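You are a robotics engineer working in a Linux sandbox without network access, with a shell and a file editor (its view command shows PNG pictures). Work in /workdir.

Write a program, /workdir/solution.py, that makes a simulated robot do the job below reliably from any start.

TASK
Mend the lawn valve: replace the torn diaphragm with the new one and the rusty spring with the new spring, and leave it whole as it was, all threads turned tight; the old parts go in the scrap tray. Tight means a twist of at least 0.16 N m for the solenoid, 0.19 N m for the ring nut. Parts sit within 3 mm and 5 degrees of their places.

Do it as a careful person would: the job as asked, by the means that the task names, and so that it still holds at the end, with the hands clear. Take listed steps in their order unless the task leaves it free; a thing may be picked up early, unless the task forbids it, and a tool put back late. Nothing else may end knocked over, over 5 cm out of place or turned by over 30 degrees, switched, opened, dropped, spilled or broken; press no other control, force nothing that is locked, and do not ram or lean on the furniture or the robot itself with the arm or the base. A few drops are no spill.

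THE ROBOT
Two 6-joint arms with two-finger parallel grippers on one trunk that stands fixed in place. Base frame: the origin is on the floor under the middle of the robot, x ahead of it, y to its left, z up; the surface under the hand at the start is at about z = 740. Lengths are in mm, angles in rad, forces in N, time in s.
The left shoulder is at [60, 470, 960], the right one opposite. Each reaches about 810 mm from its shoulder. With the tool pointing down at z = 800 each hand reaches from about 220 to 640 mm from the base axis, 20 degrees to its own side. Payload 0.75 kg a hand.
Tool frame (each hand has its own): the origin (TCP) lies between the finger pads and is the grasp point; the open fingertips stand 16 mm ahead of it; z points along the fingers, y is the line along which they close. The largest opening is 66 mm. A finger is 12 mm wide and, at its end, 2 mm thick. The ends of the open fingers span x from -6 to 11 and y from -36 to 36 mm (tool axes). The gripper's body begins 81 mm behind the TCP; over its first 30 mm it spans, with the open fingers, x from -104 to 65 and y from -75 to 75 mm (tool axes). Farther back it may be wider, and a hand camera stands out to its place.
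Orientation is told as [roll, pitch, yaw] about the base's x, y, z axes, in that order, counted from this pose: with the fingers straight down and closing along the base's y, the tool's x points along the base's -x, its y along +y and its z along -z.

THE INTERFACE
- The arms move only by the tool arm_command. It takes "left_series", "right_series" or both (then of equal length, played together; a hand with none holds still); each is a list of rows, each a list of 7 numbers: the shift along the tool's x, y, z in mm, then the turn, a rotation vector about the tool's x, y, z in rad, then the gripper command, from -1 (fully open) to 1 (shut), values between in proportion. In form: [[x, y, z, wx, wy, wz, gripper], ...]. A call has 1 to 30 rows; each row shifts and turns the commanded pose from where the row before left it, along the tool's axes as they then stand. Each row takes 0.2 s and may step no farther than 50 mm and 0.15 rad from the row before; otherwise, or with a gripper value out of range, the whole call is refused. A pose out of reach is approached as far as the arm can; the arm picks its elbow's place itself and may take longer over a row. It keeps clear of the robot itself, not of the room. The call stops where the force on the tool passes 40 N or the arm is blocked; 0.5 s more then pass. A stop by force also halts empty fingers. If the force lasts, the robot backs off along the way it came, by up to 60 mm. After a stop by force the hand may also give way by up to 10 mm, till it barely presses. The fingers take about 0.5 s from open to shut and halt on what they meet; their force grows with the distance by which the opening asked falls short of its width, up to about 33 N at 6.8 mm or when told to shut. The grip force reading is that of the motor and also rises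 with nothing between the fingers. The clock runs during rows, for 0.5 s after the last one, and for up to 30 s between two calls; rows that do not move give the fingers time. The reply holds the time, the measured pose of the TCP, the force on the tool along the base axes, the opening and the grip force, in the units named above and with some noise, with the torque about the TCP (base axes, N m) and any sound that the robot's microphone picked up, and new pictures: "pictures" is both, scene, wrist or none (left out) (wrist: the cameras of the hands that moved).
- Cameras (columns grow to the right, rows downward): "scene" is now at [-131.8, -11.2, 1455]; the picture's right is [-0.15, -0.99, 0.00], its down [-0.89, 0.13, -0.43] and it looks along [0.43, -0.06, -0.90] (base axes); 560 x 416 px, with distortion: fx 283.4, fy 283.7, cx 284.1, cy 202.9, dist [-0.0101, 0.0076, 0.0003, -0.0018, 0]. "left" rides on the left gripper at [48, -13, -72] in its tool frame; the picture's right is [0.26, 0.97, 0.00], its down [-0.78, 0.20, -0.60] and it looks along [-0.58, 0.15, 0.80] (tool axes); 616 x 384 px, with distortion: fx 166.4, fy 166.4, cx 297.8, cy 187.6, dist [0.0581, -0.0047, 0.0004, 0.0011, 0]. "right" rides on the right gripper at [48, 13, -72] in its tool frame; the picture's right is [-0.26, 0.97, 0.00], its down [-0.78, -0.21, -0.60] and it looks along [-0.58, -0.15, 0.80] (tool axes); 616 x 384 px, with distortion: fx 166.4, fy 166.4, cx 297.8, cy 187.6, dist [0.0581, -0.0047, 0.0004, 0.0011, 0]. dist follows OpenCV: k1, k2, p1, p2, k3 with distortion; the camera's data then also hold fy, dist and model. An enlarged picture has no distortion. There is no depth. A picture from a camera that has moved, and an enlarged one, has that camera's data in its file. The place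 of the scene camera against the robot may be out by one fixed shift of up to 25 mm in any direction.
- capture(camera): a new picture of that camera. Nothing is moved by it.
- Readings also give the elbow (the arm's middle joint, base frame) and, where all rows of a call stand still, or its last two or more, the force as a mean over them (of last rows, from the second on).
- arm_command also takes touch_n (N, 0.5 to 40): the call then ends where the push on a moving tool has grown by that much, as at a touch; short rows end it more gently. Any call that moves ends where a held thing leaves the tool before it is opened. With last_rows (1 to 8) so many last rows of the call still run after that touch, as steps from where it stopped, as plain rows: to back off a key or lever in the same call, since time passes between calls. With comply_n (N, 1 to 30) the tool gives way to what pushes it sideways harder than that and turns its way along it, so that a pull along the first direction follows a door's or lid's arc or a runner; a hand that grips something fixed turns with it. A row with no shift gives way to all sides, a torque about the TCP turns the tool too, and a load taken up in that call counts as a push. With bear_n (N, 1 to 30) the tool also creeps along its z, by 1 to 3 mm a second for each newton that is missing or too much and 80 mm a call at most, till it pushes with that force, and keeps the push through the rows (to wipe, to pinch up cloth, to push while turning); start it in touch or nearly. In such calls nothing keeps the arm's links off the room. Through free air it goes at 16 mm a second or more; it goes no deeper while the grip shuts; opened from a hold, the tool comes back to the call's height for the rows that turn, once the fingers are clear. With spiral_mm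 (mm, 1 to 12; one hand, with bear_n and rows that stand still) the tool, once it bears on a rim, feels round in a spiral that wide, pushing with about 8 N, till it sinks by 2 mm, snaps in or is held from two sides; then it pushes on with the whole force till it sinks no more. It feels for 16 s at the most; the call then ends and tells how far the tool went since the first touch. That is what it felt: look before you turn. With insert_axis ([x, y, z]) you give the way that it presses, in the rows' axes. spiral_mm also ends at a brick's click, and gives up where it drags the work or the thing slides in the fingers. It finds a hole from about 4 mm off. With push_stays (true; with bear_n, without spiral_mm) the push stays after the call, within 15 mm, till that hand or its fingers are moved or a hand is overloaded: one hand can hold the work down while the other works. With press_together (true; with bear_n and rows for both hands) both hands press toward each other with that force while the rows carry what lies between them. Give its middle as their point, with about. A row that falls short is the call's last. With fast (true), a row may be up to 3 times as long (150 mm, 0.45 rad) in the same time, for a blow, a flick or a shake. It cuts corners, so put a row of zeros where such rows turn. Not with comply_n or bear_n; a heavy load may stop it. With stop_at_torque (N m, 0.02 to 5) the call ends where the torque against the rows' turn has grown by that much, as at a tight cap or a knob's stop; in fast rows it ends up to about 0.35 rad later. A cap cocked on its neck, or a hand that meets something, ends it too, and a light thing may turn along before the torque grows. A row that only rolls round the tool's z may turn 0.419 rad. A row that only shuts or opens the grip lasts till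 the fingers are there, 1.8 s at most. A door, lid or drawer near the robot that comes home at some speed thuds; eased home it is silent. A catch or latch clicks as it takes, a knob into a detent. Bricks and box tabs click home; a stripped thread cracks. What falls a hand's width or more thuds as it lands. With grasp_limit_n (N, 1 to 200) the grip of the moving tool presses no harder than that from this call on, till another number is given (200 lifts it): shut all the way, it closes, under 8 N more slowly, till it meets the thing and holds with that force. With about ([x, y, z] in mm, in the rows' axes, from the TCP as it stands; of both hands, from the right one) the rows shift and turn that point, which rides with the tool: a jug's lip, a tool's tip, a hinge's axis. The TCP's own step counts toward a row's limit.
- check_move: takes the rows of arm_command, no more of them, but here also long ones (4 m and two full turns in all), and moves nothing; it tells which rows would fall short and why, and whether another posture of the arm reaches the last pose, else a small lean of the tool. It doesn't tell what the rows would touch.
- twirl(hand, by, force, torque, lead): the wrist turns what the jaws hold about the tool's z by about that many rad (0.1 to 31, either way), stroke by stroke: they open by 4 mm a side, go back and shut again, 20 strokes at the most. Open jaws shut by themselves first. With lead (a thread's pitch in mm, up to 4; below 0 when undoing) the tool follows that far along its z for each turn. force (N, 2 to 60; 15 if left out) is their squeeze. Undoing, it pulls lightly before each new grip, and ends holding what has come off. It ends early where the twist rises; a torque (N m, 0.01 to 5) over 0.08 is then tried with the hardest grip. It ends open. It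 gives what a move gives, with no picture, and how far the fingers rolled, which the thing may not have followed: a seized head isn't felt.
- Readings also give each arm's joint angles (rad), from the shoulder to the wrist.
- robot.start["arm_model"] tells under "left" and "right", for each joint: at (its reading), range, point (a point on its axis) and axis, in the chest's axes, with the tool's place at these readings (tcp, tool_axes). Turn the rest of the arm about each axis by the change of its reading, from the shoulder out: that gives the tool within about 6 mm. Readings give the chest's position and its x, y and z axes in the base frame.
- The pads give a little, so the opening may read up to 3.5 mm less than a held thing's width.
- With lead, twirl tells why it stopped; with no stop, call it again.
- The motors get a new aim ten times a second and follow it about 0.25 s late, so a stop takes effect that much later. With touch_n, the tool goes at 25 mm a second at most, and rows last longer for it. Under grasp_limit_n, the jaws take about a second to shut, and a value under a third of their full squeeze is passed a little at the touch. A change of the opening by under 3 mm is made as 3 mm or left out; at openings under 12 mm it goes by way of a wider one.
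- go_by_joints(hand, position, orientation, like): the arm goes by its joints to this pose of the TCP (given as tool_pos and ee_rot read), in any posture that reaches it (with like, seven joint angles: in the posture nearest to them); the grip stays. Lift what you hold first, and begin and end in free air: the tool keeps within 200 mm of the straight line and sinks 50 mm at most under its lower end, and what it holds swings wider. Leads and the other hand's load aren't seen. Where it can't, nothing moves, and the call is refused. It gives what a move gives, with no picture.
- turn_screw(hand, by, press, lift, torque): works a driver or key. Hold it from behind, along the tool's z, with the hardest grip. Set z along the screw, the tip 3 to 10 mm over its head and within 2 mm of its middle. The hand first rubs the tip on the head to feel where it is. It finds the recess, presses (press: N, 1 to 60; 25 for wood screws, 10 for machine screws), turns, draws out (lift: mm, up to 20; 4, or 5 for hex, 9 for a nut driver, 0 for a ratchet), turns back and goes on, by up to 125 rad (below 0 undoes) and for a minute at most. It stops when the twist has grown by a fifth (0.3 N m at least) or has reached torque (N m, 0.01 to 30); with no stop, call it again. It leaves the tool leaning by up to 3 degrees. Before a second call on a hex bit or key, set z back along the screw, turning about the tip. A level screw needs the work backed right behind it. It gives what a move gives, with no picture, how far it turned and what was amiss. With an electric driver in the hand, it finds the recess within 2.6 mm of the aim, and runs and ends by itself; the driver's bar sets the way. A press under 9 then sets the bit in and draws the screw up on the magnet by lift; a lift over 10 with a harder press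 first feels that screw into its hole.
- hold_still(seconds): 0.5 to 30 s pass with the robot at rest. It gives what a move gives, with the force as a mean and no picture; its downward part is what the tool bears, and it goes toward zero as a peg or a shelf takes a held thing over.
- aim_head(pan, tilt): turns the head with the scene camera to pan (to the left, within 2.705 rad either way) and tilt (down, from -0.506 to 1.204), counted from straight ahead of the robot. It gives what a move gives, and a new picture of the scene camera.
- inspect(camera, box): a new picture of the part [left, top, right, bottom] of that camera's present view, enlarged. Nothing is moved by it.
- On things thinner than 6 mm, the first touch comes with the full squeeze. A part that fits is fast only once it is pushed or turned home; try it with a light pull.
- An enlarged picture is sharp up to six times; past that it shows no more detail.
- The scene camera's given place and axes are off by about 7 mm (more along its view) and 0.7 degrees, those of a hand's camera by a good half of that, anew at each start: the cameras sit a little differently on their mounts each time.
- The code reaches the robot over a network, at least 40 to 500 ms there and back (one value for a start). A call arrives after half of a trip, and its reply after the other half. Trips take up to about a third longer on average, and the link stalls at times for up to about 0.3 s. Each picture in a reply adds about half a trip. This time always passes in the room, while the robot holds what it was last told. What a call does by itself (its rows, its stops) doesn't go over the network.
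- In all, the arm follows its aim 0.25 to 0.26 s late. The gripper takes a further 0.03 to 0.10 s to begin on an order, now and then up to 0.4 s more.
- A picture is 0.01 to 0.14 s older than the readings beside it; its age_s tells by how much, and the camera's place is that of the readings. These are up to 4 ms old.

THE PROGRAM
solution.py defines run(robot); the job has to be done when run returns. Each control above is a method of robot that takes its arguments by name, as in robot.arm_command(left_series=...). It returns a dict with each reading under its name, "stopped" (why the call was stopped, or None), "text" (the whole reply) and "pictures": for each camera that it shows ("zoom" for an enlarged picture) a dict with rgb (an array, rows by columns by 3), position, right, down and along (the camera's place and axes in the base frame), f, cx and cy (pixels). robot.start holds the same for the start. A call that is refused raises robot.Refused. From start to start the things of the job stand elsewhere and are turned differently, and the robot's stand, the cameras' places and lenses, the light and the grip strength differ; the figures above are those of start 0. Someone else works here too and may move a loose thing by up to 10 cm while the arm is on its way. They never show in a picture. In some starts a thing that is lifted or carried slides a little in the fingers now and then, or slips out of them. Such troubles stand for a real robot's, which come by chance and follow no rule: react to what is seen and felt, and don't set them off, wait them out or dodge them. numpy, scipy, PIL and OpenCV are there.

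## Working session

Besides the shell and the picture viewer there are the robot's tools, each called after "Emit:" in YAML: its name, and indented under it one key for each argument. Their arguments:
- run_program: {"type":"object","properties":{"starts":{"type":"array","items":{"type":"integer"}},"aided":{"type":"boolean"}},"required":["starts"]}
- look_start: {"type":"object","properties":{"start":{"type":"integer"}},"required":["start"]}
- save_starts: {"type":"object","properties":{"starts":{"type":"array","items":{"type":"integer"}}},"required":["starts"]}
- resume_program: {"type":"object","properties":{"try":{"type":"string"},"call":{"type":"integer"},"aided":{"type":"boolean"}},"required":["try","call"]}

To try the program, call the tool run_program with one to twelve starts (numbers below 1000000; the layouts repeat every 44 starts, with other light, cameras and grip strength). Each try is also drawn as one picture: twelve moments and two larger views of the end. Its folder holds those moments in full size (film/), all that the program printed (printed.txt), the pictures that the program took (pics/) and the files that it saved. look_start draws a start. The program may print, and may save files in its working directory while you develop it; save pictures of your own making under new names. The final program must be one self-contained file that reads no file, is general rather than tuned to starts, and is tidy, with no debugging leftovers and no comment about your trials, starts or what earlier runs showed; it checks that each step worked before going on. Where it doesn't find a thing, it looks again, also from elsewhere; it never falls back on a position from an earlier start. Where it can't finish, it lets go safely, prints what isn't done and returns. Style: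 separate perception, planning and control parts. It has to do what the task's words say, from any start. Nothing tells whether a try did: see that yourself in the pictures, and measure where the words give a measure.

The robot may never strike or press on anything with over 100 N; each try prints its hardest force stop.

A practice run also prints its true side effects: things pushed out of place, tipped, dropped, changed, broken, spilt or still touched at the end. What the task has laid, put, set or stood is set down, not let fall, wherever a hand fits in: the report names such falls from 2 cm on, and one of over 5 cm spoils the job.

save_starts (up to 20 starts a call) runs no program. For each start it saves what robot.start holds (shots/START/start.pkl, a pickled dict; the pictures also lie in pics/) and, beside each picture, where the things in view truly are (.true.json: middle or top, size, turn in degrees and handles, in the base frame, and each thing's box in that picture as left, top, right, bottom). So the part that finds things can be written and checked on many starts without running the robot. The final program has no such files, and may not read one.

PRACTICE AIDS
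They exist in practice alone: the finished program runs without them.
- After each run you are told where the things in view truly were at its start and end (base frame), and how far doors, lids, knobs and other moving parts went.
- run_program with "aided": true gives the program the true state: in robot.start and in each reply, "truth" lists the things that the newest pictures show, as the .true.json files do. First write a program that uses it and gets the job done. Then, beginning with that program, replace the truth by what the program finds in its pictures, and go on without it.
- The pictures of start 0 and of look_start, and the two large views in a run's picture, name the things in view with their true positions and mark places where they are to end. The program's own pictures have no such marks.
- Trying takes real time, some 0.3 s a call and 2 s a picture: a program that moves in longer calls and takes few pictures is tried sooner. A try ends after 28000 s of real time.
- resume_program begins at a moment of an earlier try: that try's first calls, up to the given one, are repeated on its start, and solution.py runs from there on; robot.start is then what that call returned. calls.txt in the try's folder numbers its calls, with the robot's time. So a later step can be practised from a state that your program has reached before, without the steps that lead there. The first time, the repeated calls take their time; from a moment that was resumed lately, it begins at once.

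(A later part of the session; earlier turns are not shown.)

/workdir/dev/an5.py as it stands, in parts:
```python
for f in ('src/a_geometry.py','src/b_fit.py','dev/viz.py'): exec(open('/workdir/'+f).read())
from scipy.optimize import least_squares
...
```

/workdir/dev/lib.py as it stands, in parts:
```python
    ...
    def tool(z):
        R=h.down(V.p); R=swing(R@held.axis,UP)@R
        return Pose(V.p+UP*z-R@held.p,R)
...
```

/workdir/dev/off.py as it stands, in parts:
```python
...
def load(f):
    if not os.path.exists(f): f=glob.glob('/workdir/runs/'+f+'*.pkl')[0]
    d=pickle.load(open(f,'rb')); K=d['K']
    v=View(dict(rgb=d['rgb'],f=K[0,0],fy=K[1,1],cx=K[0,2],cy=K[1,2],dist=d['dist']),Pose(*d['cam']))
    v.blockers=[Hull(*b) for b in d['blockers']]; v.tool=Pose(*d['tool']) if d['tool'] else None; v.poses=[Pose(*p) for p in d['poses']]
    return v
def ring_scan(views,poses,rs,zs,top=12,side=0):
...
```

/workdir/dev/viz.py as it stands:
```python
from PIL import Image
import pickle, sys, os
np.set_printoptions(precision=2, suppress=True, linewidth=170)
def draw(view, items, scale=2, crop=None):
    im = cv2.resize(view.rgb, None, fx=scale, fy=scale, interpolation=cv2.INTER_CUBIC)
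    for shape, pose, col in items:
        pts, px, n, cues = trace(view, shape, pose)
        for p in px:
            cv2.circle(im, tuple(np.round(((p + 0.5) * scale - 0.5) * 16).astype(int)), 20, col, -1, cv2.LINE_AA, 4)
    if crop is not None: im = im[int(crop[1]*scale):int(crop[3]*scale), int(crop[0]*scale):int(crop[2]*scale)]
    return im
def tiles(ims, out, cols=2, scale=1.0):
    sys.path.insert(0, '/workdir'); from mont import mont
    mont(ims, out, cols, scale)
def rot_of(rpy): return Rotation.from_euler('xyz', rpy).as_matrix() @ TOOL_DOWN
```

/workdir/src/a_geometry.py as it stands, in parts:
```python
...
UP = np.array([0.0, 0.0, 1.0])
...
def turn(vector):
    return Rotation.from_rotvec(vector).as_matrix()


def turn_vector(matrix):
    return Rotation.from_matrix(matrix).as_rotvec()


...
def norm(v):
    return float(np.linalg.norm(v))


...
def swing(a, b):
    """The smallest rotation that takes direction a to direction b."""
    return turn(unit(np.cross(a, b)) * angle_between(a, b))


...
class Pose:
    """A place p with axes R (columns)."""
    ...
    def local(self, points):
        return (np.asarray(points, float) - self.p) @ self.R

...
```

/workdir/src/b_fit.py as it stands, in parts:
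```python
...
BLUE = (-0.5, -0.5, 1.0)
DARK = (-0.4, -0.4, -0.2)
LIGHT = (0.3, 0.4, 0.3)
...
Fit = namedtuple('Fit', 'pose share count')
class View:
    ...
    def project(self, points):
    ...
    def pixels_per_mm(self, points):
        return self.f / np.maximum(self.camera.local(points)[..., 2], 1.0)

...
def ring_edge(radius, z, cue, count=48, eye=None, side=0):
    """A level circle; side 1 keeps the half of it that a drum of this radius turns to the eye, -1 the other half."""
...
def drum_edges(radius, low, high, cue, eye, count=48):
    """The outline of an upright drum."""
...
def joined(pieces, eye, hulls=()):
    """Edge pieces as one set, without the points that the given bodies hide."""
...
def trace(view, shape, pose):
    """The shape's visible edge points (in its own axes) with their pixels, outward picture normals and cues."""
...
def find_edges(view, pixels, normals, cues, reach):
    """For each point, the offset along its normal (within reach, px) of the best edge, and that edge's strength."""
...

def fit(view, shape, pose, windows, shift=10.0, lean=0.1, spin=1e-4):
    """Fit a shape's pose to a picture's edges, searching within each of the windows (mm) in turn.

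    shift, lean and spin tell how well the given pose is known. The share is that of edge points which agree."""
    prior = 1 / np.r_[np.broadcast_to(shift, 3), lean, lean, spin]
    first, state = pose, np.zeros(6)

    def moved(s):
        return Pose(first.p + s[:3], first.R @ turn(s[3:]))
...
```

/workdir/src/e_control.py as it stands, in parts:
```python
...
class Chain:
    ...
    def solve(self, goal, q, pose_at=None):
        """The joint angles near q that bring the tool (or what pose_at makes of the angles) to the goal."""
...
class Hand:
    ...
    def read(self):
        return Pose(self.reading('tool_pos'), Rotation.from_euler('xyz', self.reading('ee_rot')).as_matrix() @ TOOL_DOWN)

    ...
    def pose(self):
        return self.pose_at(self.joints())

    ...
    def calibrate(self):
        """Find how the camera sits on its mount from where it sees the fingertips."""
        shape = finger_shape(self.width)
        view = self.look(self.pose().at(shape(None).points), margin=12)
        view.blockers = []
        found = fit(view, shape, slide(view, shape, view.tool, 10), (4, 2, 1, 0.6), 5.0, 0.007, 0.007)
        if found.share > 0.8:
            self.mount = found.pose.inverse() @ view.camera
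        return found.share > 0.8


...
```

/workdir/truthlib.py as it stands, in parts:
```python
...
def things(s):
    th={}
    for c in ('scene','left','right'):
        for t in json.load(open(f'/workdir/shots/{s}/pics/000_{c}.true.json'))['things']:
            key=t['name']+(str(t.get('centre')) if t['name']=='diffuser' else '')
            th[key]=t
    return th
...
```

```bash
cd /workdir && cat dev/dbg.py dev/lib.py dev/off.py dev/e11.py; nproc; free -g
```

```text
# ---- development hooks
import pickle as _pk, os as _os
from PIL import Image as _Im
np.set_printoptions(precision=2, suppress=True, linewidth=170)
class DBG: n=0; link=None
def say(*a):
    with open('log.txt','a') as f: print('[%3d %4.0f]'%(DBG.n, DBG.link.readings['time']), *a, file=f)
_call=Link.call
def _c(self,name,**kw):
    DBG.link=self; DBG.n+=1; r=_call(self,name,**kw)
    if r.get('stopped'): say('STOPPED',name,r['stopped'])
    for l in r.get('text','').split('\n'):
        if 'sound' in l or 'heard' in l: say('SOUND',l)
    return r
Link.call=_c
def state(h,tag=''):
    DBG.link=h.link; p=h.pose(); say(tag,h.side,p.p,'tilt',np.degrees(turn_vector(swing(-UP,p.axis))[:2]),'w',h.width,h.reading('grip_force'),'F',np.array(h.reading('contact_force')),'M',np.array(h.reading('moment')),'lag',((h.aim-h.joints())*1000).round().astype(int),'q6 %.2f'%h.joints()[5])
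def keep(view,name,items=(),scale=1):
    im=cv2.resize(view.rgb,None,fx=scale,fy=scale,interpolation=cv2.INTER_CUBIC)
    for shape,pose in items:
        for p in trace(view,shape,pose)[1]: cv2.circle(im,tuple(np.round(((p+.5)*scale-.5)*16).astype(int)),14,(255,0,255),-1,cv2.LINE_AA,4)
    _Im.fromarray(im).save(f'z_{DBG.n:03d}_{name}.png')
    _pk.dump(dict(rgb=view.rgb,cam=(view.camera.p,view.camera.R),K=view.matrix,dist=view.dist,tool=(view.tool.p,view.tool.R) if hasattr(view,'tool') else None,blockers=[(b.normals,b.offsets) for b in view.blockers],poses=[(p.p,p.R) for s,p in items]),open(f'z_{DBG.n:03d}_{name}.pkl','wb'))
def truth(link,name):
    for t in link.readings.get('truth',[]):
        if t['name']==name: return t
def stash(hands,**extra):
    _pk.dump(dict(hands={h.side:dict(twist=h.twist,shift=h.shift,mount=(h.mount.p,h.mount.R),aim=h.aim,way=h.way,opening=h.opening,bias=h.camera_bias) for h in hands},**extra),open('stash.pkl','wb')); say('stashed at call',DBG.n)
def unstash(robot,run):
    st=_pk.load(open(f'/workdir/runs/{run}/stash.pkl','rb')); s0=_pk.load(open(f"/workdir/shots/{run.split('start')[1]}/start.pkl",'rb'))
    link=Link(robot); now=link.readings; link.readings=s0; hs={}
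    for side,d in st['hands'].items():
        h=Hand(link,side); hs[side]=h
        h.twist,h.shift,h.mount,h.aim,h.way,h.opening,h.camera_bias=d['twist'],d['shift'],Pose(*d['mount']),d['aim'],d['way'],d['opening'],d['bias']
    link.readings=now; DBG.link=link
    return link,hs,st
def scene_zoom(link,centre,radius,name):
    v=View(link.robot.start['pictures']['scene']) if 'scene' in link.robot.start.get('pictures',{}) else DBG.scene
    pts=np.array(centre)+radius*np.r_[np.eye(3),-np.eye(3)]
    keep(View(link.call('inspect',camera='scene',box=box_around(v,pts,2))['pictures']['zoom']),name)
def roll(h,by,rate=0.4,**kw):
    n=int(abs(by)/rate)+1; h.aim=h.aim+np.r_[0,0,0,0,0,-by]
    return h.send([h.row(rotation=(0,0,by/n))]*n,**kw)
def tr(link,*names):
    out=[]
    for t in link.readings.get('truth',[]):
        if any(n in t['name'] for n in names): out.append('%s %s y%s t%s'%(t['name'],t.get('centre'),t.get('yaw'),t.get('tilt')))
    say('   T:',' | '.join(out))
def peek(link,*names):
    r=link.robot.capture(camera='scene'); DBG.n+=1
    say('   T:',' | '.join('%s %s y%s t%s'%(t['name'],t.get('centre'),t.get('yaw'),t.get('tilt')) for t in r.get('truth',[]) if any(n in t['name'] for n in names)))
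    return {t['name']:t for t in r.get('truth',[])}
def cube(c,r,h=None):
    h=r if h is None else h
    return np.array(c)+np.array([[x,y,z] for x in(-r,r) for y in(-r,r) for z in(-h,h)])
PLATE_PTS=np.array([[x,y,z] for x in(-100,100) for y in(-55,55) for z in(0,)]+[[0,0,137]],float)
def see_valve(h,V,shape,first=False,tag='valve'):
    v=h.look(V.at(PLATE_PTS),margin=25 if first else 8)
    F=fit(v,shape,slide(v,shape,V,35 if first else 6),(10,5,2.5,1.5,1.5) if first else (4,2,1.5),20,0.1,0.1)
    keep(v,tag,[(shape,F.pose)])
    rel=v.tool.inverse()@F.pose; h.level_by(F.pose.axis); W=h.pose()@rel
    W=Pose(W.p,turn(UP*W.yaw))
    say('valve',W.p,'share %.2f'%F.share,F.count,'tilt %.2f'%np.degrees(F.pose.tilt),'twist',np.degrees(h.twist))
    return W
def start_scene(n): DBG.scene=View(_pk.load(open(f'/workdir/shots/{n}/start.pkl','rb'))['pictures']['scene'])
DBG.log=[]
_send=Hand.send
def _s(self,rows,**o):
    r=_send(self,rows,**o); q=self.joints()
    DBG.log.append(dict(n=DBG.n,side=self.side,q=q,aim=self.aim.copy(),J=self.chain.jacobian(q),F=self.reading('contact_force'),M=self.reading('moment'),ok=r,w=self.width)); _pk.dump(DBG.log,open('log.pkl','wb')); return r
Hand.send=_s
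def see(h,shape,P,r,ht,tag,reach=8,shift=(8,8,2),lean=0.01):
    v=h.look(P.at(cube(UP*ht/2,r+reach/2,ht/2)),2)
    F=fit(v,shape,slide(v,shape,P,reach) if reach else P,(2.5,1.5,0.8),shift,lean); keep(v,tag,[(shape,F.pose)])
    say(tag,F.pose.p,'share %.2f'%F.share,F.count,'tilt',np.degrees(turn_vector(swing(UP,F.pose.axis))[:2]),'in tool',v.tool.local(F.pose.p))
    return F.pose,v
def orbit(h,V,z,tag,r=32,zs=(60,90)):
    for ro in (-2.1,0,2.1):
        h.move(Pose(V.p+UP*z,h.down(V.p,ro)))
        v=h.look(V.at(PLATE_PTS),8); F=fit(v,valve_body,slide(v,valve_body,V,6),(4,2,1.5),20,0.1,0.1); keep(v,tag+'_w',[(valve_body,F.pose)])
        say(tag,ro,F.pose.p,'tilt',np.degrees(turn_vector(swing(UP,F.pose.axis))[:2]),F.share)
        keep(h.look(cube(V.p+UP*np.mean(zs),r,(zs[1]-zs[0])/2),2),tag+'_z',[(valve_body,F.pose)])
    h.move(Pose(V.p+UP*z,h.down(V.p)))
def take(h,shape,guess,r,ht,zg,op,force,name,hover=45):
    P=Pose(guess); h.opening=op; h.move(Pose(P.p+UP*150,h.down(P.p))); h.move(Pose(P.p+UP*(zg+hover),h.down(P.p)))
    P,v=see(h,shape,P,r,ht,name+'_t')
    for z in (zg+18,zg): n=DBG.n; h.settle(Pose(P.p+UP*z,h.down(P.p)),0.8,1.5); state(h,f'{DBG.n-n}')
    held=h.pose().inverse()@P; say('held before',held.p)
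    h.grip(0,force); state(h,'gripped'); held=h.pose().inverse()@P; held.p[1]=0
    h.move(h.pose().shifted(UP*50))
    Q,v=see(h,shape,h.pose()@held,r,ht,name+'_held',0,(2,1,2),0.05); peek(h.link,name)
    return v.tool.inverse()@Q
def insert(h,held,V,seat,entry,name,press=4):
    def tool(z):
        R=h.down(V.p); R=swing(R@held.axis,UP)@R
        return Pose(V.p+UP*z-R@held.p,R)
    h.move(h.pose().shifted(UP*max(0,V.p[2]+entry+35-(h.pose()@held).p[2]))); h.move(tool(entry+35)); V=see_valve(h,V,valve_body)
    n=DBG.n; h.settle(tool(entry+5),0.6,2,held.p); state(h,f'{DBG.n-n}'); say('part',(h.pose()@held).p-V.p); peek(h.link,name,'body'); keep(h.look(V.at(PLATE_PTS[:4]*.6+UP*20),8),name+'_low',[(valve_body,V)])
    for z in (entry-3,seat,seat-press):
        h.move(tool(z),step=10); state(h,f'to {z}'); say('part',(h.pose()@held).p-V.p); peek(h.link,name)
    return V
import glob,pickle,sys,os
exec(''.join(open(f).read() for f in sorted(glob.glob('/workdir/src/*.py'))))
exec(open('/workdir/dev/viz.py').read())
def load(f):
    if not os.path.exists(f): f=glob.glob('/workdir/runs/'+f+'*.pkl')[0]
    d=pickle.load(open(f,'rb')); K=d['K']
    v=View(dict(rgb=d['rgb'],f=K[0,0],fy=K[1,1],cx=K[0,2],cy=K[1,2],dist=d['dist']),Pose(*d['cam']))
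    v.blockers=[Hull(*b) for b in d['blockers']]; v.tool=Pose(*d['tool']) if d['tool'] else None; v.poses=[Pose(*p) for p in d['poses']]
    return v
def ring_scan(views,poses,rs,zs,top=12,side=0):
    S=np.zeros((len(rs),len(zs)))
    for v,P in zip(views,poses):
        for i,r in enumerate(rs):
            for j,z in enumerate(zs):
                pts,px,n,c=trace(v,lambda eye: ring_edge(r,z,ANY,72,eye,side),P)
                if len(px)<8: continue
                d=np.linalg.norm(v.sample(px+0.8*n)-v.sample(px-0.8*n),axis=1); S[i,j]+=np.mean(np.tanh(d/25))/len(views)
    from scipy.ndimage import maximum_filter
    pk=np.argwhere((S==maximum_filter(S,5))); pk=sorted(pk,key=lambda k:-S[tuple(k)])[:top]
    return [(round(float(rs[i]),2),round(float(zs[j]),2),round(float(S[i,j]),2)) for i,j in pk]
def run(robot):
    link=Link(robot); DBG.link=link; hs={s:Hand(link,s) for s in ('left','right')}
    T={}
    def note(r):
        for t in r.get('truth',[]): T[t['name']+(str(t['centre']) if t['name']=='diffuser' else '')]=t
    note(robot.start)
    for h in hs.values():
        P=np.array([300,h.chain.shoulder[1],1000]); h.move(Pose(P,h.down(P)),step=45); state(h)
    r=link.call('aim_head',pan=0,tilt=0.95); note(r); sv=View(r['pictures']['scene']); keep(sv,'scene')
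    for y in (-360,20,400):
        r=link.call('inspect',camera='scene',box=box_around(sv,cube([390,y,740],200,1)+np.array([[s*40,0,0] for s in (-1,-1,-1,-1,1,1,1,1)]),0)); note(r); keep(View(r['pictures']['zoom']),'tile')
    _pk.dump(T,open('truth.pkl','wb'))
    t=T['lawn valve body']; V0=Pose([*t['centre'][:2],740],turn(UP*np.radians(t['yaw'])))
    for side in ('right','left'):
        h=hs[side]; V=V0; d=h.distance(V.p); over=h.chain.shoulder+(V.p-h.chain.shoulder)*min(1,560/d); over[2]=960
        h.move(Pose(over,h.down(over)),step=45); say('cal',side,h.calibrate(),h.mount.p,np.degrees(turn_vector(h.mount.R@h.nominal_mount.R.T)))
        V=see_valve(h,V,whole_valve,True,side+'_valve'); h.shift=V0.p-V.p; say('shift',h.shift,'dist',d)
        if side=='right':
            P=np.array(T['scrap']['top']); h.move(Pose(P+UP*200,h.down(P)),step=45); keep(h.look(),'tray')
        else:
            for name in ('new diaphragm','new spring'):
                P=np.array(T[name]['centre']); h.move(Pose(P+UP*190,h.down(P)),step=45); keep(h.look(cube(P,130,10),2),name[4:7]+'_far')
                h.move(Pose(P+UP*60,h.down(P))); state(h,str(P)); keep(h.look(cube(P,30,12),2),name[4:7]+'_near'); h.move(Pose(P+UP*200,h.down(P)),step=45)
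        P=np.array([300,h.chain.shoulder[1],1000]); h.move(Pose(P,h.down(P)),step=45)
2
               total        used        free      shared  buff/cache   available
Mem:               3           0           3           0           0           3
Swap:              0           0           0
```

```bash
cd /workdir && cat dev/viz.py mont.py truthlib.py; ls runs | tr '\n' ' '; ls runs/018_start0 runs/017_start0; cat shots/0/pics/*scene.true.json | head -c 3000
```

```text
from PIL import Image
import pickle, sys, os
np.set_printoptions(precision=2, suppress=True, linewidth=170)
def draw(view, items, scale=2, crop=None):
    im = cv2.resize(view.rgb, None, fx=scale, fy=scale, interpolation=cv2.INTER_CUBIC)
    for shape, pose, col in items:
        pts, px, n, cues = trace(view, shape, pose)
        for p in px:
            cv2.circle(im, tuple(np.round(((p + 0.5) * scale - 0.5) * 16).astype(int)), 20, col, -1, cv2.LINE_AA, 4)
    if crop is not None: im = im[int(crop[1]*scale):int(crop[3]*scale), int(crop[0]*scale):int(crop[2]*scale)]
    return im
def tiles(ims, out, cols=2, scale=1.0):
    sys.path.insert(0, '/workdir'); from mont import mont
    mont(ims, out, cols, scale)
def rot_of(rpy): return Rotation.from_euler('xyz', rpy).as_matrix() @ TOOL_DOWN
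import sys
from PIL import Image
def mont(files,out,cols=2,scale=1.0):
    ims=[Image.open(f).convert('RGB') if isinstance(f,str) else Image.fromarray(f) for f in files]
    ims=[i.resize((int(i.width*scale),int(i.height*scale)),Image.LANCZOS) for i in ims]
    w=max(i.width for i in ims);h=max(i.height for i in ims)
    rows=(len(ims)+cols-1)//cols
    M=Image.new('RGB',(w*cols,h*rows))
    for k,i in enumerate(ims): M.paste(i,((k%cols)*w,(k//cols)*h))
    M.save(out)
if __name__=='__main__':
    mont(sys.argv[4:],sys.argv[1],int(sys.argv[2]),float(sys.argv[3]))
import json,pickle,os,numpy as np
def things(s):
    th={}
    for c in ('scene','left','right'):
        for t in json.load(open(f'/workdir/shots/{s}/pics/000_{c}.true.json'))['things']:
            key=t['name']+(str(t.get('centre')) if t['name']=='diffuser' else '')
            th[key]=t
    return th
def start(s): return pickle.load(open(f'/workdir/shots/{s}/start.pkl','rb'))
002_start1 005_start0 006_start0 007_start0 008_start0 009_start0 009_start13 010_start0 011_start0 012_start0 013_start0 014_start0 015_start0 016_start0 017_start0 018_start0 018_start1 018_start11 018_start16 018_start17 018_start23 018_start24 018_start3 018_start30 018_start35 018_start39 018_start5 019_start3 runs/017_start0:
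calls.txt
film
film.png
log.pkl
pics
printed.txt
solution.py
stash.pkl
z_002_empty_w.pkl
z_002_empty_w.png
z_003_empty_z.pkl
z_003_empty_z.png
z_005_empty_w.pkl
z_005_empty_w.png
z_006_empty_z.pkl
z_006_empty_z.png
z_008_empty_w.pkl
z_008_empty_w.png
z_009_empty_z.pkl
z_009_empty_z.png
z_013_new dia_t.pkl
z_013_new dia_t.png
z_027_new dia_held.pkl
z_027_new dia_held.png
z_031_valve.pkl
z_031_valve.png
z_035_new dia_low.pkl
z_035_new dia_low.png
z_046_dia_w.pkl
z_046_dia_w.png
z_047_dia_z.pkl
z_047_dia_z.png
z_049_dia_w.pkl
z_049_dia_w.png
z_050_dia_z.pkl
z_050_dia_z.png
z_052_dia_w.pkl
z_052_dia_w.png
z_053_dia_z.pkl
z_053_dia_z.png
z_057_new spr_t.pkl
z_057_new spr_t.png
z_066_new spr_held.pkl
z_066_new spr_held.png
z_070_valve.pkl
z_070_valve.png
z_080_new spr_low.pkl
z_080_new spr_low.png
z_091_spr_w.pkl
z_091_spr_w.png
z_092_spr_z.pkl
z_092_spr_z.png
z_094_spr_w.pkl
z_094_spr_w.png
z_095_spr_z.pkl
z_095_spr_z.png
z_097_spr_w.pkl
z_097_spr_w.png
z_098_spr_z.pkl
z_098_spr_z.png
z_102_bonnet_t.pkl
z_102_bonnet_t.png
z_119_bonnet_held.pkl
z_119_bonnet_held.png
z_123_valve.pkl
z_123_valve.png
z_137_bonnet_low.pkl
z_137_bonnet_low.png
z_148_bon_w.pkl
z_148_bon_w.png
z_149_bon_z.pkl
z_149_bon_z.png
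z_151_bon_w.pkl
z_151_bon_w.png
z_152_bon_z.pkl
z_152_bon_z.png
z_154_bon_w.pkl
z_154_bon_w.png
z_155_bon_z.pkl
z_155_bon_z.png
z_159_nut_t.pkl
z_159_nut_t.png
z_172_nut_held.pkl
z_172_nut_held.png

runs/018_start0:
calls.txt
film
film.png
log.pkl
pics
printed.txt
solution.py
truth.pkl
z_003_scene.pkl
z_003_scene.png
z_004_tile.pkl
z_004_tile.png
z_005_tile.pkl
z_005_tile.png
z_006_tile.pkl
z_006_tile.png
z_009_right_valve.pkl
z_009_right_valve.png
z_011_tray.pkl
z_011_tray.png
z_015_left_valve.pkl
z_015_left_valve.png
z_017_dia_far.pkl
z_017_dia_far.png
z_019_dia_near.pkl
z_019_dia_near.png
z_022_spr_far.pkl
z_022_spr_far.png
z_024_spr_near.pkl
z_024_spr_near.png
{"time_s": 0.0, "things": [{"name": "lawn valve body", "centre": [305.0, -13.0, 775.0], "size": [200.0, 110.0, 70.0], "yaw": -59.0, "tilt": 0, "foot_top_z": [740.0, 810.0], "box": [227, 138, 304, 197]}, {"name": "new diaphragm", "centre": [427.0, 162.0, 750.0], "size": [44.0, 44.0, 19.0], "yaw": 12.0, "tilt": 0, "foot_top_z": [740.0, 759.0], "box": [197, 137, 211, 149]}, {"name": "new spring", "centre": [284.0, 215.0, 760.0], "size": [20.0, 19.0, 23.0], "yaw": -118.0, "tilt": 0, "foot_top_z": [749.0, 772.0], "box": [180, 178, 190, 187]}, {"name": "valve bonnet", "centre": [305.0, -13.0, 823.0], "size": [49.0, 49.0, 38.0], "yaw": -59.0, "tilt": 0, "foot_top_z": [804.0, 842.0], "box": [257, 147, 272, 161]}, {"name": "solenoid", "centre": [305.0, -13.0, 856.0], "size": [28.0, 28.0, 43.0], "yaw": -59.0, "tilt": 0, "foot_top_z": [834.0, 877.0], "box": [258, 137, 269, 153]}, {"name": "ring nut", "centre": [305.0, -13.0, 810.0], "size": [60.0, 60.0, 20.0], "yaw": -59.0, "tilt": 0, "foot_top_z": [800.0, 820.0], "box": [253, 146, 276, 167]}, {"name": "scrap", "top": [379.0, -317.0, 744.0], "size": [144.0, 104.0], "yaw":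 -100.0}, {"name": "scrap tray", "centre": [379.0, -317.0, 754.0], "size": [150.0, 110.0, 28.0], "yaw": -100.0, "tilt": 0, "foot_top_z": [740.0, 768.0], "box": [336, 117, 390, 152]}, {"name": "diffuser", "centre": [210.0, -200.0, 752.0], "size": [51.0, 51.0, 24.0], "yaw": -79.0, "tilt": 0, "foot_top_z": [740.0, 764.0], "box": [328, 179, 346, 186]}, {"name": "valve spares board", "centre": [304.0, 281.0, 744.0], "size": [170.0, 120.0, 9.0], "yaw": -77.0, "tilt": 0, "foot_top_z": [740.0, 749.0], "box": [129, 156, 197, 210]}, {"name": "leaflet", "centre": [667.0, -93.0, 873.0], "size": [420.0, 193.0, 265.0], "yaw": -90.0, "tilt": 0, "foot_top_z": [740.0, 1005.0], "box": [193, -12, 348, 105]}, {"name": "diffuser", "centre": [410.0, -520.0, 752.0], "size": [51.0, 51.0, 24.0], "yaw": -4.0, "tilt": 0, "foot_top_z": [740.0, 764.0], "box": [413, 111, 432, 129]}]}
```

View /workdir/runs/018_start0/z_003_scene.png

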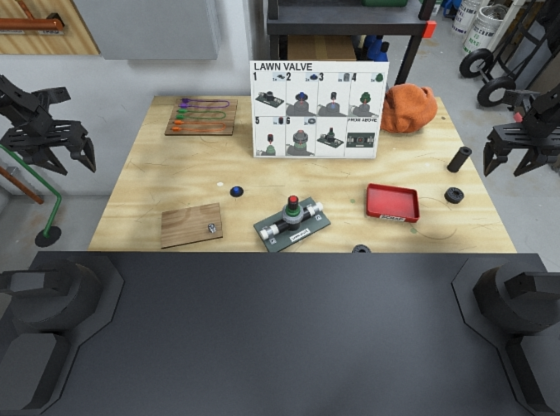

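```bash
cd /workdir && python3 mont.py view/a.png 4 0.62 $(for s in 0 1 3 5 11 16 17 23 24 30 35 39; do ls runs/018_start$s/z_*spr_near.png; done) && python3 mont.py view/b.png 4 0.62 $(for s in 0 1 3 5 11 16 17 23 24 30 35 39; do ls runs/018_start$s/z_*dia_near.png; done); python3 -c "
from PIL import Image
for f in 'ab': print(Image.open(f'/workdir/view/{f}.png').size)"
```

```text
(1524, 714)
(1524, 714)
```

View /workdir/view/a.png

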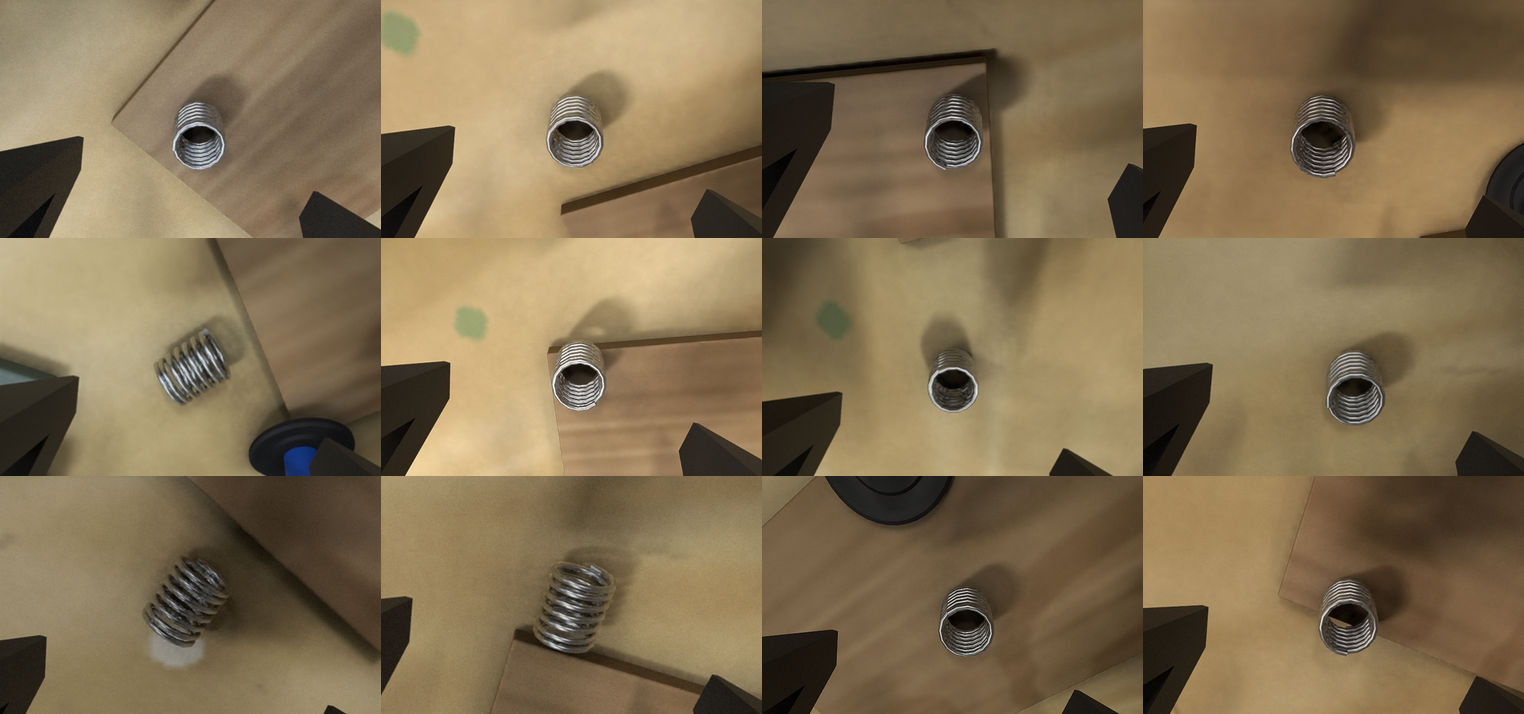

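View /workdir/view/b.png

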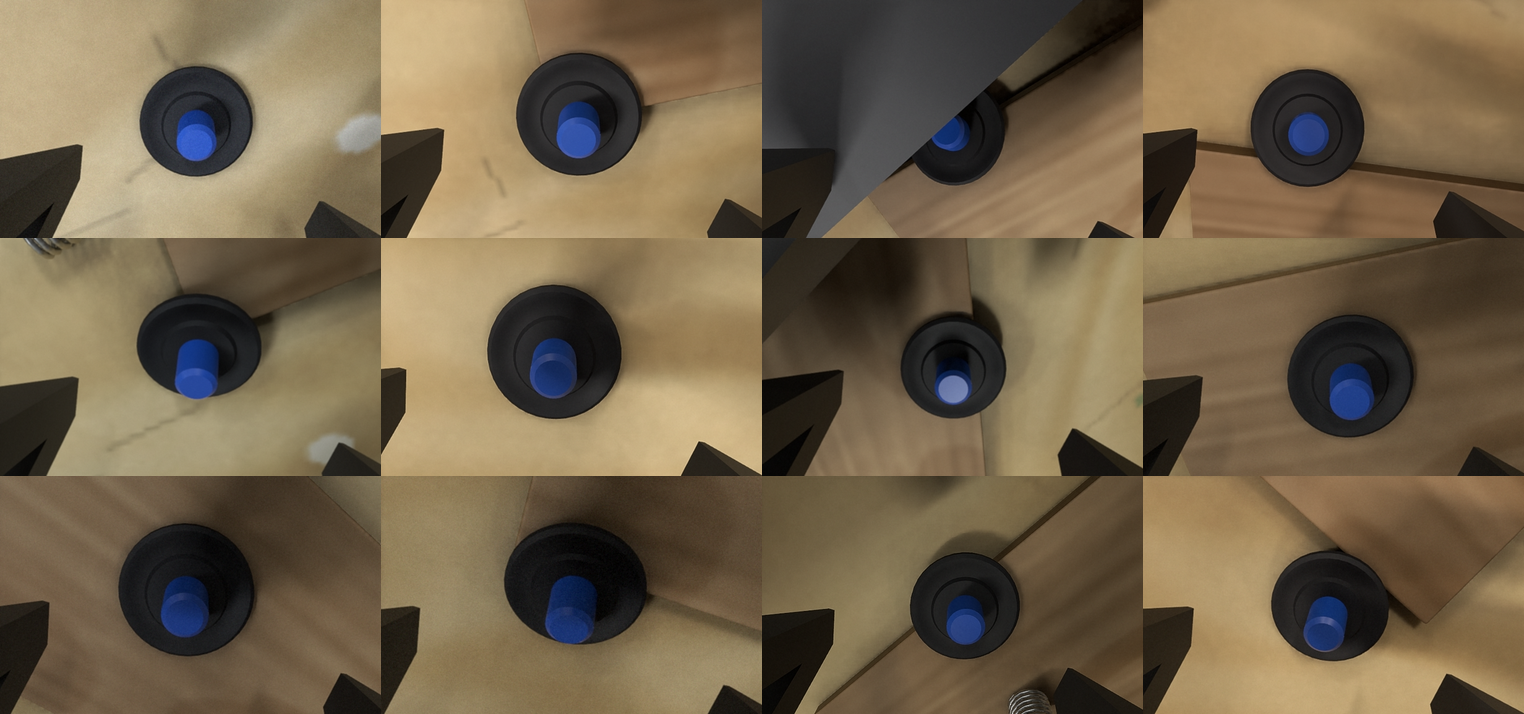

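```bash
cd /workdir/runs/017_start0 && python3 ../../mont.py ../../view/a.png 3 0.8 z_003_empty_z.png z_002_empty_w.png "z_027_new dia_held.png" "z_035_new dia_low.png" z_047_dia_z.png "z_066_new spr_held.png" "z_080_new spr_low.png" z_119_bonnet_held.png z_137_bonnet_low.png; cd /workdir; python3 -c "
from truthlib import *
for s in range(44):
    t=things(s); v=np.array(t['lawn valve body']['centre'][:2]); L=np.array([60,470]); R=np.array([60,-470])
    d=lambda n,S: int(np.linalg.norm(np.array(t[n]['centre'][:2])-S)) if n in t else None
    print(s,v,d('lawn valve body',L),d('lawn valve body',R),'dia',d('new diaphragm',L),'spr',d('new spring',L),'tray',d('scrap tray',R),end=' | ' if s%2==0 else '\n')
"
```

```text
0 [305. -13.] 541 518 dia 479 spr 339 tray 353 | 1 [462.  32.] 594 643 dia 516 spr 375 tray 453
2 [473.  95.] 557 699 dia 248 spr 400 tray 420 | 3 [316.   8.] 528 542 dia None spr 206 tray 275
4 [462. 132.] 525 723 dia 374 spr 310 tray 553 | 5 [350. 146.] 434 680 dia 244 spr 234 tray 381
6 [432. 106.] 520 685 dia 439 spr 429 tray 349 | 7 [362. 227.] 387 759 dia 319 spr 322 tray 363
8 [299.  20.] 509 545 dia 226 spr 412 tray 338 | 9 [313.  13.] 522 545 dia 422 spr 517 tray 316
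10 [407. -16.] 597 571 dia 474 spr 436 tray 305 | 11 [364.  81.] 493 629 dia 440 spr 408 tray 351
12 [371. 191.] 417 730 dia 245 spr 317 tray 335 | 13 [383. 137.] 463 687 dia 474 spr 344 tray 390
14 [344. 134.] 439 667 dia 273 spr 425 tray 383 | 15 [403.   5.] 577 585 dia 429 spr 379 tray 295
16 [462.  34.] 593 644 dia 490 spr 331 tray 341 | 17 [485.  79.] 577 694 dia 277 spr 451 tray 617
18 [488. 102.] 564 714 dia 228 spr 464 tray 412 | 19 [382.  22.] 551 588 dia 406 spr 302 tray 336
20 [375.  76.] 504 630 dia 232 spr 329 tray 385 | 21 [482. 200.] 500 791 dia 393 spr 471 tray 481
22 [418.  20.] 575 606 dia 305 spr 447 tray 463 | 23 [430. -32.] 623 573 dia 407 spr 314 tray 325
24 [450. 124.] 521 710 dia 395 spr 501 tray 474 | 25 [424.  84.] 530 662 dia 438 spr 316 tray 427
26 [357. -49.] 597 515 dia 323 spr 417 tray 296 | 27 [434. -55.] 644 558 dia 275 spr 501 tray 360
28 [349. 121.] 453 657 dia 355 spr 393 tray 289 | 29 [462.  27.] 598 639 dia 431 spr 321 tray 459
30 [488. 124.] 550 732 dia 452 spr 306 tray 374 | 31 [414.  37.] 559 618 dia 271 spr 220 tray 434
32 [386.  67.] 518 628 dia 226 spr 370 tray 420 | 33 [303.  41.] 493 565 dia 239 spr 352 tray 395
34 [457.  96.] 545 691 dia 299 spr 309 tray 433 | 35 [447. -93.] 683 540 dia 284 spr 324 tray 395
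36 [481.  78.] 575 691 dia 531 spr 322 tray 367 | 37 [447.  24.] 590 627 dia 259 spr 452 tray 429
38 [436.  87.] 536 672 dia 378 spr 477 tray 358 | 39 [286.  91.] 441 604 dia 373 spr 318 tray 336
40 [349. 203.] 393 732 dia 259 spr 386 tray 384 | 41 [445.  47.] 571 644 dia 317 spr 312 tray 301
42 [311. 101.] 446 623 dia 214 spr 343 tray 373 | 43 [435.  -9.] 608 594 dia 515 spr 491 tray 329
```

View /workdir/view/a.png

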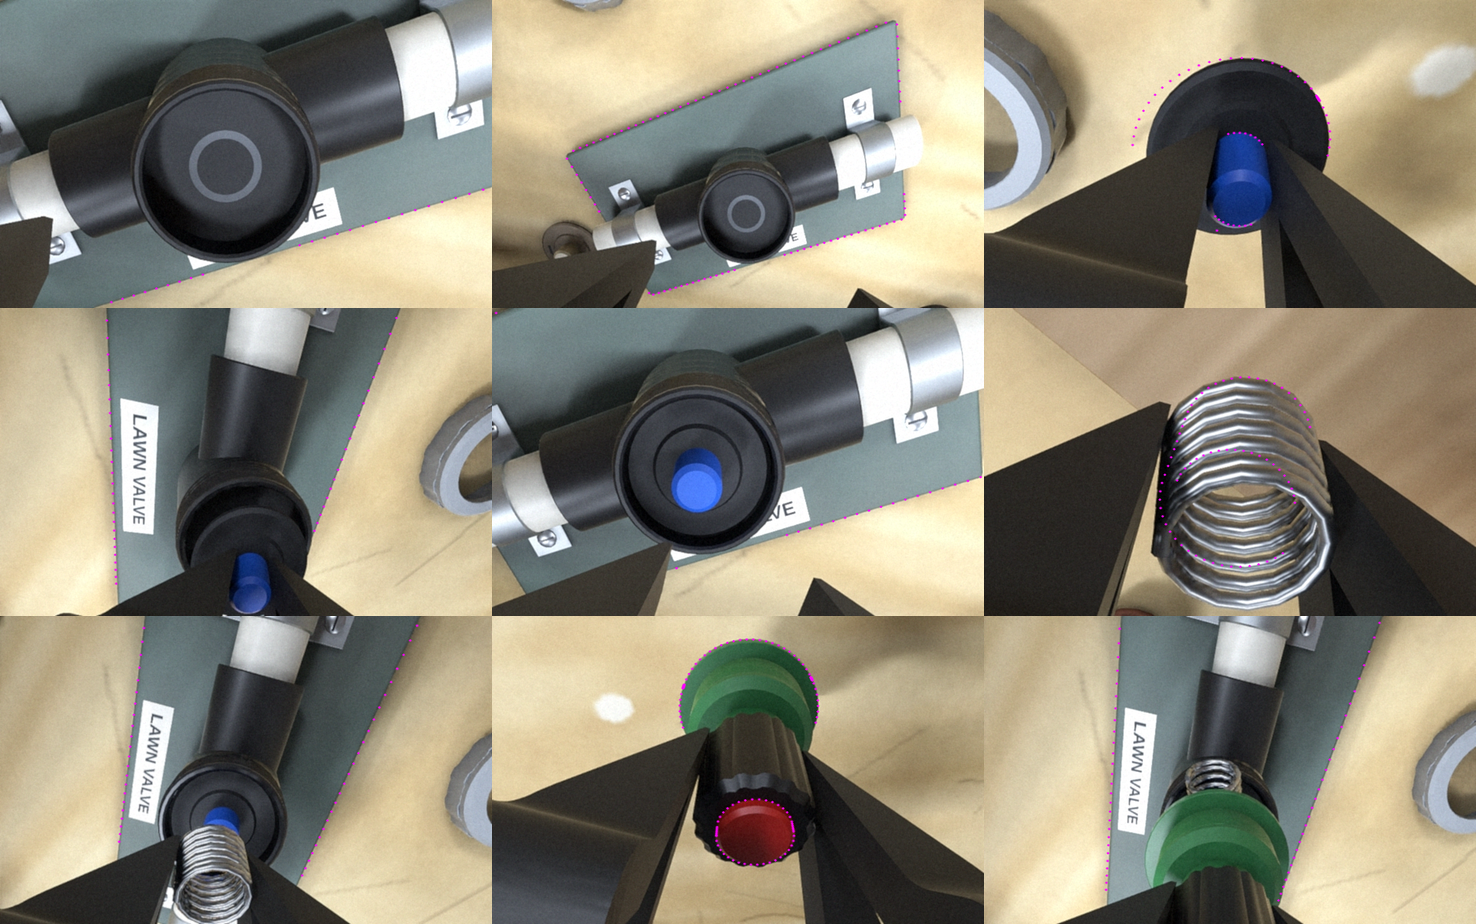

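```bash
cd /workdir && python3 - <<'EOF'
s=open('src/b_fit.py').read()
i=s.index('def fit(view')
s=s[:i]+'''def fit(views, shape, pose, windows, shift=10.0, lean=0.1, spin=1e-4):
    """Fit a shape's pose to the edges in some pictures, searching within each of the windows (mm) in turn.

    shift, lean and spin tell how well the given pose is known. The share is that of edge points which agree."""
    prior = 1 / np.r_[np.broadcast_to(shift, 3), np.broadcast_to(lean, 2), spin]
    first, state = pose, np.zeros(6)

    def moved(s):
        return Pose(first.p + s[:3], first.R @ turn(s[3:]))

    def misses(s):
        at = moved(s).at
        return np.concatenate([((view.project(at(points)) - found) * normals).sum(1) for view, points, found, normals in sights])

    share, count = 0.0, 0
    for window in windows:
        sights, measures = [], []
        for view in views:
            points, pixels, normals, cues = trace(view, shape, moved(state))
            if len(points) >= 8:
                scale = view.pixels_per_mm(moved(state).at(points))
                reach = (window * scale).clip(2.5, 60)
                offset, strength = find_edges(view, pixels, normals, cues, reach)
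                sights.append((view, points, pixels + offset[:, None] * normals, normals))
                measures.append([scale, reach, (strength / 12).clip(0, 1) * (strength > 3)])
        if not sights:
            return Fit(moved(state), 0.0, 0)
        scale, reach, trust = np.hstack(measures)
        for spread in (1.0, 0.6, 0.35, 0.2, 0.2):
            miss = misses(state)
            slope = np.stack([(misses(state + d) - miss) / d.sum() for d in np.diag([0.01] * 3 + [1e-4] * 3)], 1)
            weight = trust / (1 + (miss / np.maximum(spread * reach, 0.7)) ** 2) ** 2
            normal = slope.T @ (slope * weight[:, None]) + np.diag(prior ** 2)
            state = state - np.linalg.solve(normal, slope.T @ (weight * miss) + prior ** 2 * state)
        share, count = float(np.mean((np.abs(misses(state)) < np.maximum(1.2, 0.5 * scale)) & (trust > 0))), len(trust)
    return Fit(moved(state), share, count)
'''
open('src/b_fit.py','w').write(s)
s=open('src/e_control.py').read()
s=s.replace('found = fit(view, shape','found = fit([view], shape')
open('src/e_control.py','w').write(s)
EOF
cat > dev/an9.py <<'EOF'
exec(open('/workdir/dev/off.py').read())
for tag,ids in (('empty',(2,5,8)),('dia',(46,49,52)),('spr',(91,94,97)),('bon',(148,151,154))):
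    W=[load('017_start0/z_%03d'%i) for i in ids]; Z=[load('017_start0/z_%03d'%(i+1)) for i in ids]
    F=fit(W,valve_body,W[1].poses[0],(4,2,1.5),20,0.1,0.1); P=F.pose
    print(tag,'multi',P.p,np.degrees(turn_vector(swing(UP,P.axis))[:2]),F.share)
    for v in W:
        f=fit([v],valve_body,P,(3,1.5),20,0.1,0.1); g=fit([v],valve_body,P,(3,1.5),(20,20,.01),1e-4,0.1)
        print('   single',f.pose.p-P.p,np.degrees(turn_vector(swing(P.axis,f.pose.axis))[:2]),'locked',g.pose.p-P.p,'%.2f'%g.share, 'in tool',v.tool.R.T@(g.pose.p-P.p))
    if tag=='empty':
        sh=lambda eye: joined([ring_edge(10,60,LIGHT),ring_edge(7.9,60,DARK)],eye)
        f=fit(Z,sh,P,(2,1,.6),5,1e-4); print(' seat',P.local(f.pose.p),f.share)
        for v in Z: print('   ',P.local(fit([v],sh,f.pose,(2,1,.6),(5,5,.01),1e-4).pose.p))
        print(ring_scan(Z,[f.pose]*3,np.arange(6,28,.1),np.arange(55,73,.25),14))
    if tag=='dia':
        sh=lambda eye: joined(drum_edges(7.1, 64, 77.5, BLUE, eye, 36),eye)
        f=fit(Z,sh,P,(2,1,.6),5,1e-4); print(' stem',P.local(f.pose.p),f.share)
EOF
python3 dev/an9.py
```

```text
empty multi [303.92 -11.44 738.77] [-0.92  0.61] 0.5266903914590747
   single [-0.86 -1.29 -0.68] [1.22 0.03] locked [-1.24 -0.7  -0.  ] 0.85 in tool [-1.2   0.78 -0.01]
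   single [ 1.55 -2.97 -0.94] [ 0.92 -0.53] locked [ 0.93 -1.8  -0.  ] 0.97 in tool [-2.03  0.02  0.01]
   single [ 1.46  0.17 -0.67] [ 1.37 -0.4 ] locked [ 1.18  0.55 -0.  ] 1.00 in tool [-1.1 -0.7 -0. ]
 seat [ 2.54 -1.04  1.09] 0.9166666666666666
    [ 2.35 -1.17  1.09]
    [ 2.93 -1.45  1.08]
    [ 2.64 -0.85  1.09]
[(7.7, 60.0, 0.84), (9.8, 60.0, 0.83), (23.5, 70.25, 0.71), (24.3, 68.5, 0.67), (22.1, 67.5, 0.67), (24.0, 69.25, 0.66), (22.8, 72.0, 0.66), (22.4, 69.5, 0.64), (8.6, 63.75, 0.62), (9.0, 56.25, 0.61), (21.6, 68.75, 0.6), (23.5, 64.5, 0.58), (23.3, 68.0, 0.55), (23.7, 67.0, 0.55)]
dia multi [301.61 -11.53 740.77] [ 1.77 -3.54] 0.5967078189300411
   single [ 0.5  -1.26 -2.61] [-1.32  4.38] locked [-0.47  0.83  0.  ] 0.84 in tool [-0.52 -0.8  -0.  ]
   single [ 2.41 -2.02 -3.22] [-0.7   2.14] locked [ 0.81  0.66 -0.  ] 0.52 in tool [ 0.23  1.01 -0.  ]
   single [ 0.77 -1.12  0.72] [ 1.43 -0.72] locked [ 1.14 -0.59  0.  ] 0.59 in tool [-0.12 -1.27 -0.  ]
 stem [ 0.44 -0.38 -0.59] 0.1388888888888889
spr multi [304.32 -14.03 739.53] [ 1.04 -5.38] 0.5607843137254902
   single [ 0.07 -1.69  0.43] [0.26 3.92] locked [-0.38 -0.5   0.  ] 0.80 in tool [-0.36  0.52  0.  ]
   single [ 0.51  0.34 -1.91] [0.99 1.17] locked [-0.06  0.1  -0.  ] 0.64 in tool [ 0.11 -0.01  0.  ]
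   single [ 0.48  0.66 -2.16] [ 0.71 -2.67] locked [-0.29  1.21 -0.  ] 0.58 in tool [-0.87  0.89 -0.01]
bon multi [302.33 -15.12 742.29] [ 2.54 -3.67] 0.6391752577319587
   single [-0.01 -0.2  -2.  ] [-0.87  2.03] locked [-0.15  0.28 -0.  ] 0.76 in tool [-0.16 -0.27 -0.  ]
   single [ 1.55  0.06 -3.96] [-2.81  4.39] locked [ 0.15 -0.72  0.  ] 0.52 in tool [-0.71 -0.19  0.01]
   single [0.36 0.24 1.65] [-3.02  2.58] locked [0.07 0.56 0.  ] 0.62 in tool [-0.51  0.24  0.  ]
```

```bash
cd /workdir && cat > dev/an10.py <<'EOF'
exec(open('/workdir/dev/off.py').read())
ims=[]
for tag,ids in (('empty',(2,5,8)),('dia',(46,49,52))):
    W=[load('017_start0/z_%03d'%i) for i in ids]
    F=fit(W,valve_body,W[1].poses[0],(4,2,1.5),20,0.1,0.1); P=F.pose
    for v in W:
        q=v.poses[0]
        print(v.tool.p,np.degrees(turn_vector(swing(-UP,v.tool.axis))[:2]),np.degrees(v.tool.yaw).round(1),'| own',q.p,np.degrees(turn_vector(swing(UP,q.axis))[:2]),np.degrees(q.yaw).round(2))
        ims.append(draw(v,[(valve_body,P,(255,0,255))],1))
tiles(ims,'/workdir/view/a.png',3,0.82)
EOF
python3 dev/an10.py
```

```text
[308.23 -15.42 890.16] [-0.15 -0.44] -3.5 | own [303.07 -12.73 738.1 ] [0.31 0.64] -60.44
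[306.01 -15.55 886.69] [-0.29 -0.02] 116.7 | own [305.47 -14.4  737.83] [-0.    0.06] -60.42
[304.34 -13.31 888.32] [0.35 0.27] -122.6 | own [305.39 -11.27 738.1 ] [0.45 0.2 ] -60.41
[308.12 -20.99 890.83] [ 0.07 -0.17] -3.1 | own [303.15 -14.45 739.93] [ 1.66 -0.79] -60.44
[307.31 -19.99 890.82] [-0.59 -0.19] 116.4 | own [304.54 -14.06 737.99] [-0.    0.54] -60.44
[307.23 -19.46 892.74] [-0.05  0.08] -122.5 | own [313.26 -26.1  737.36] [0.82 0.1 ] -60.38
```

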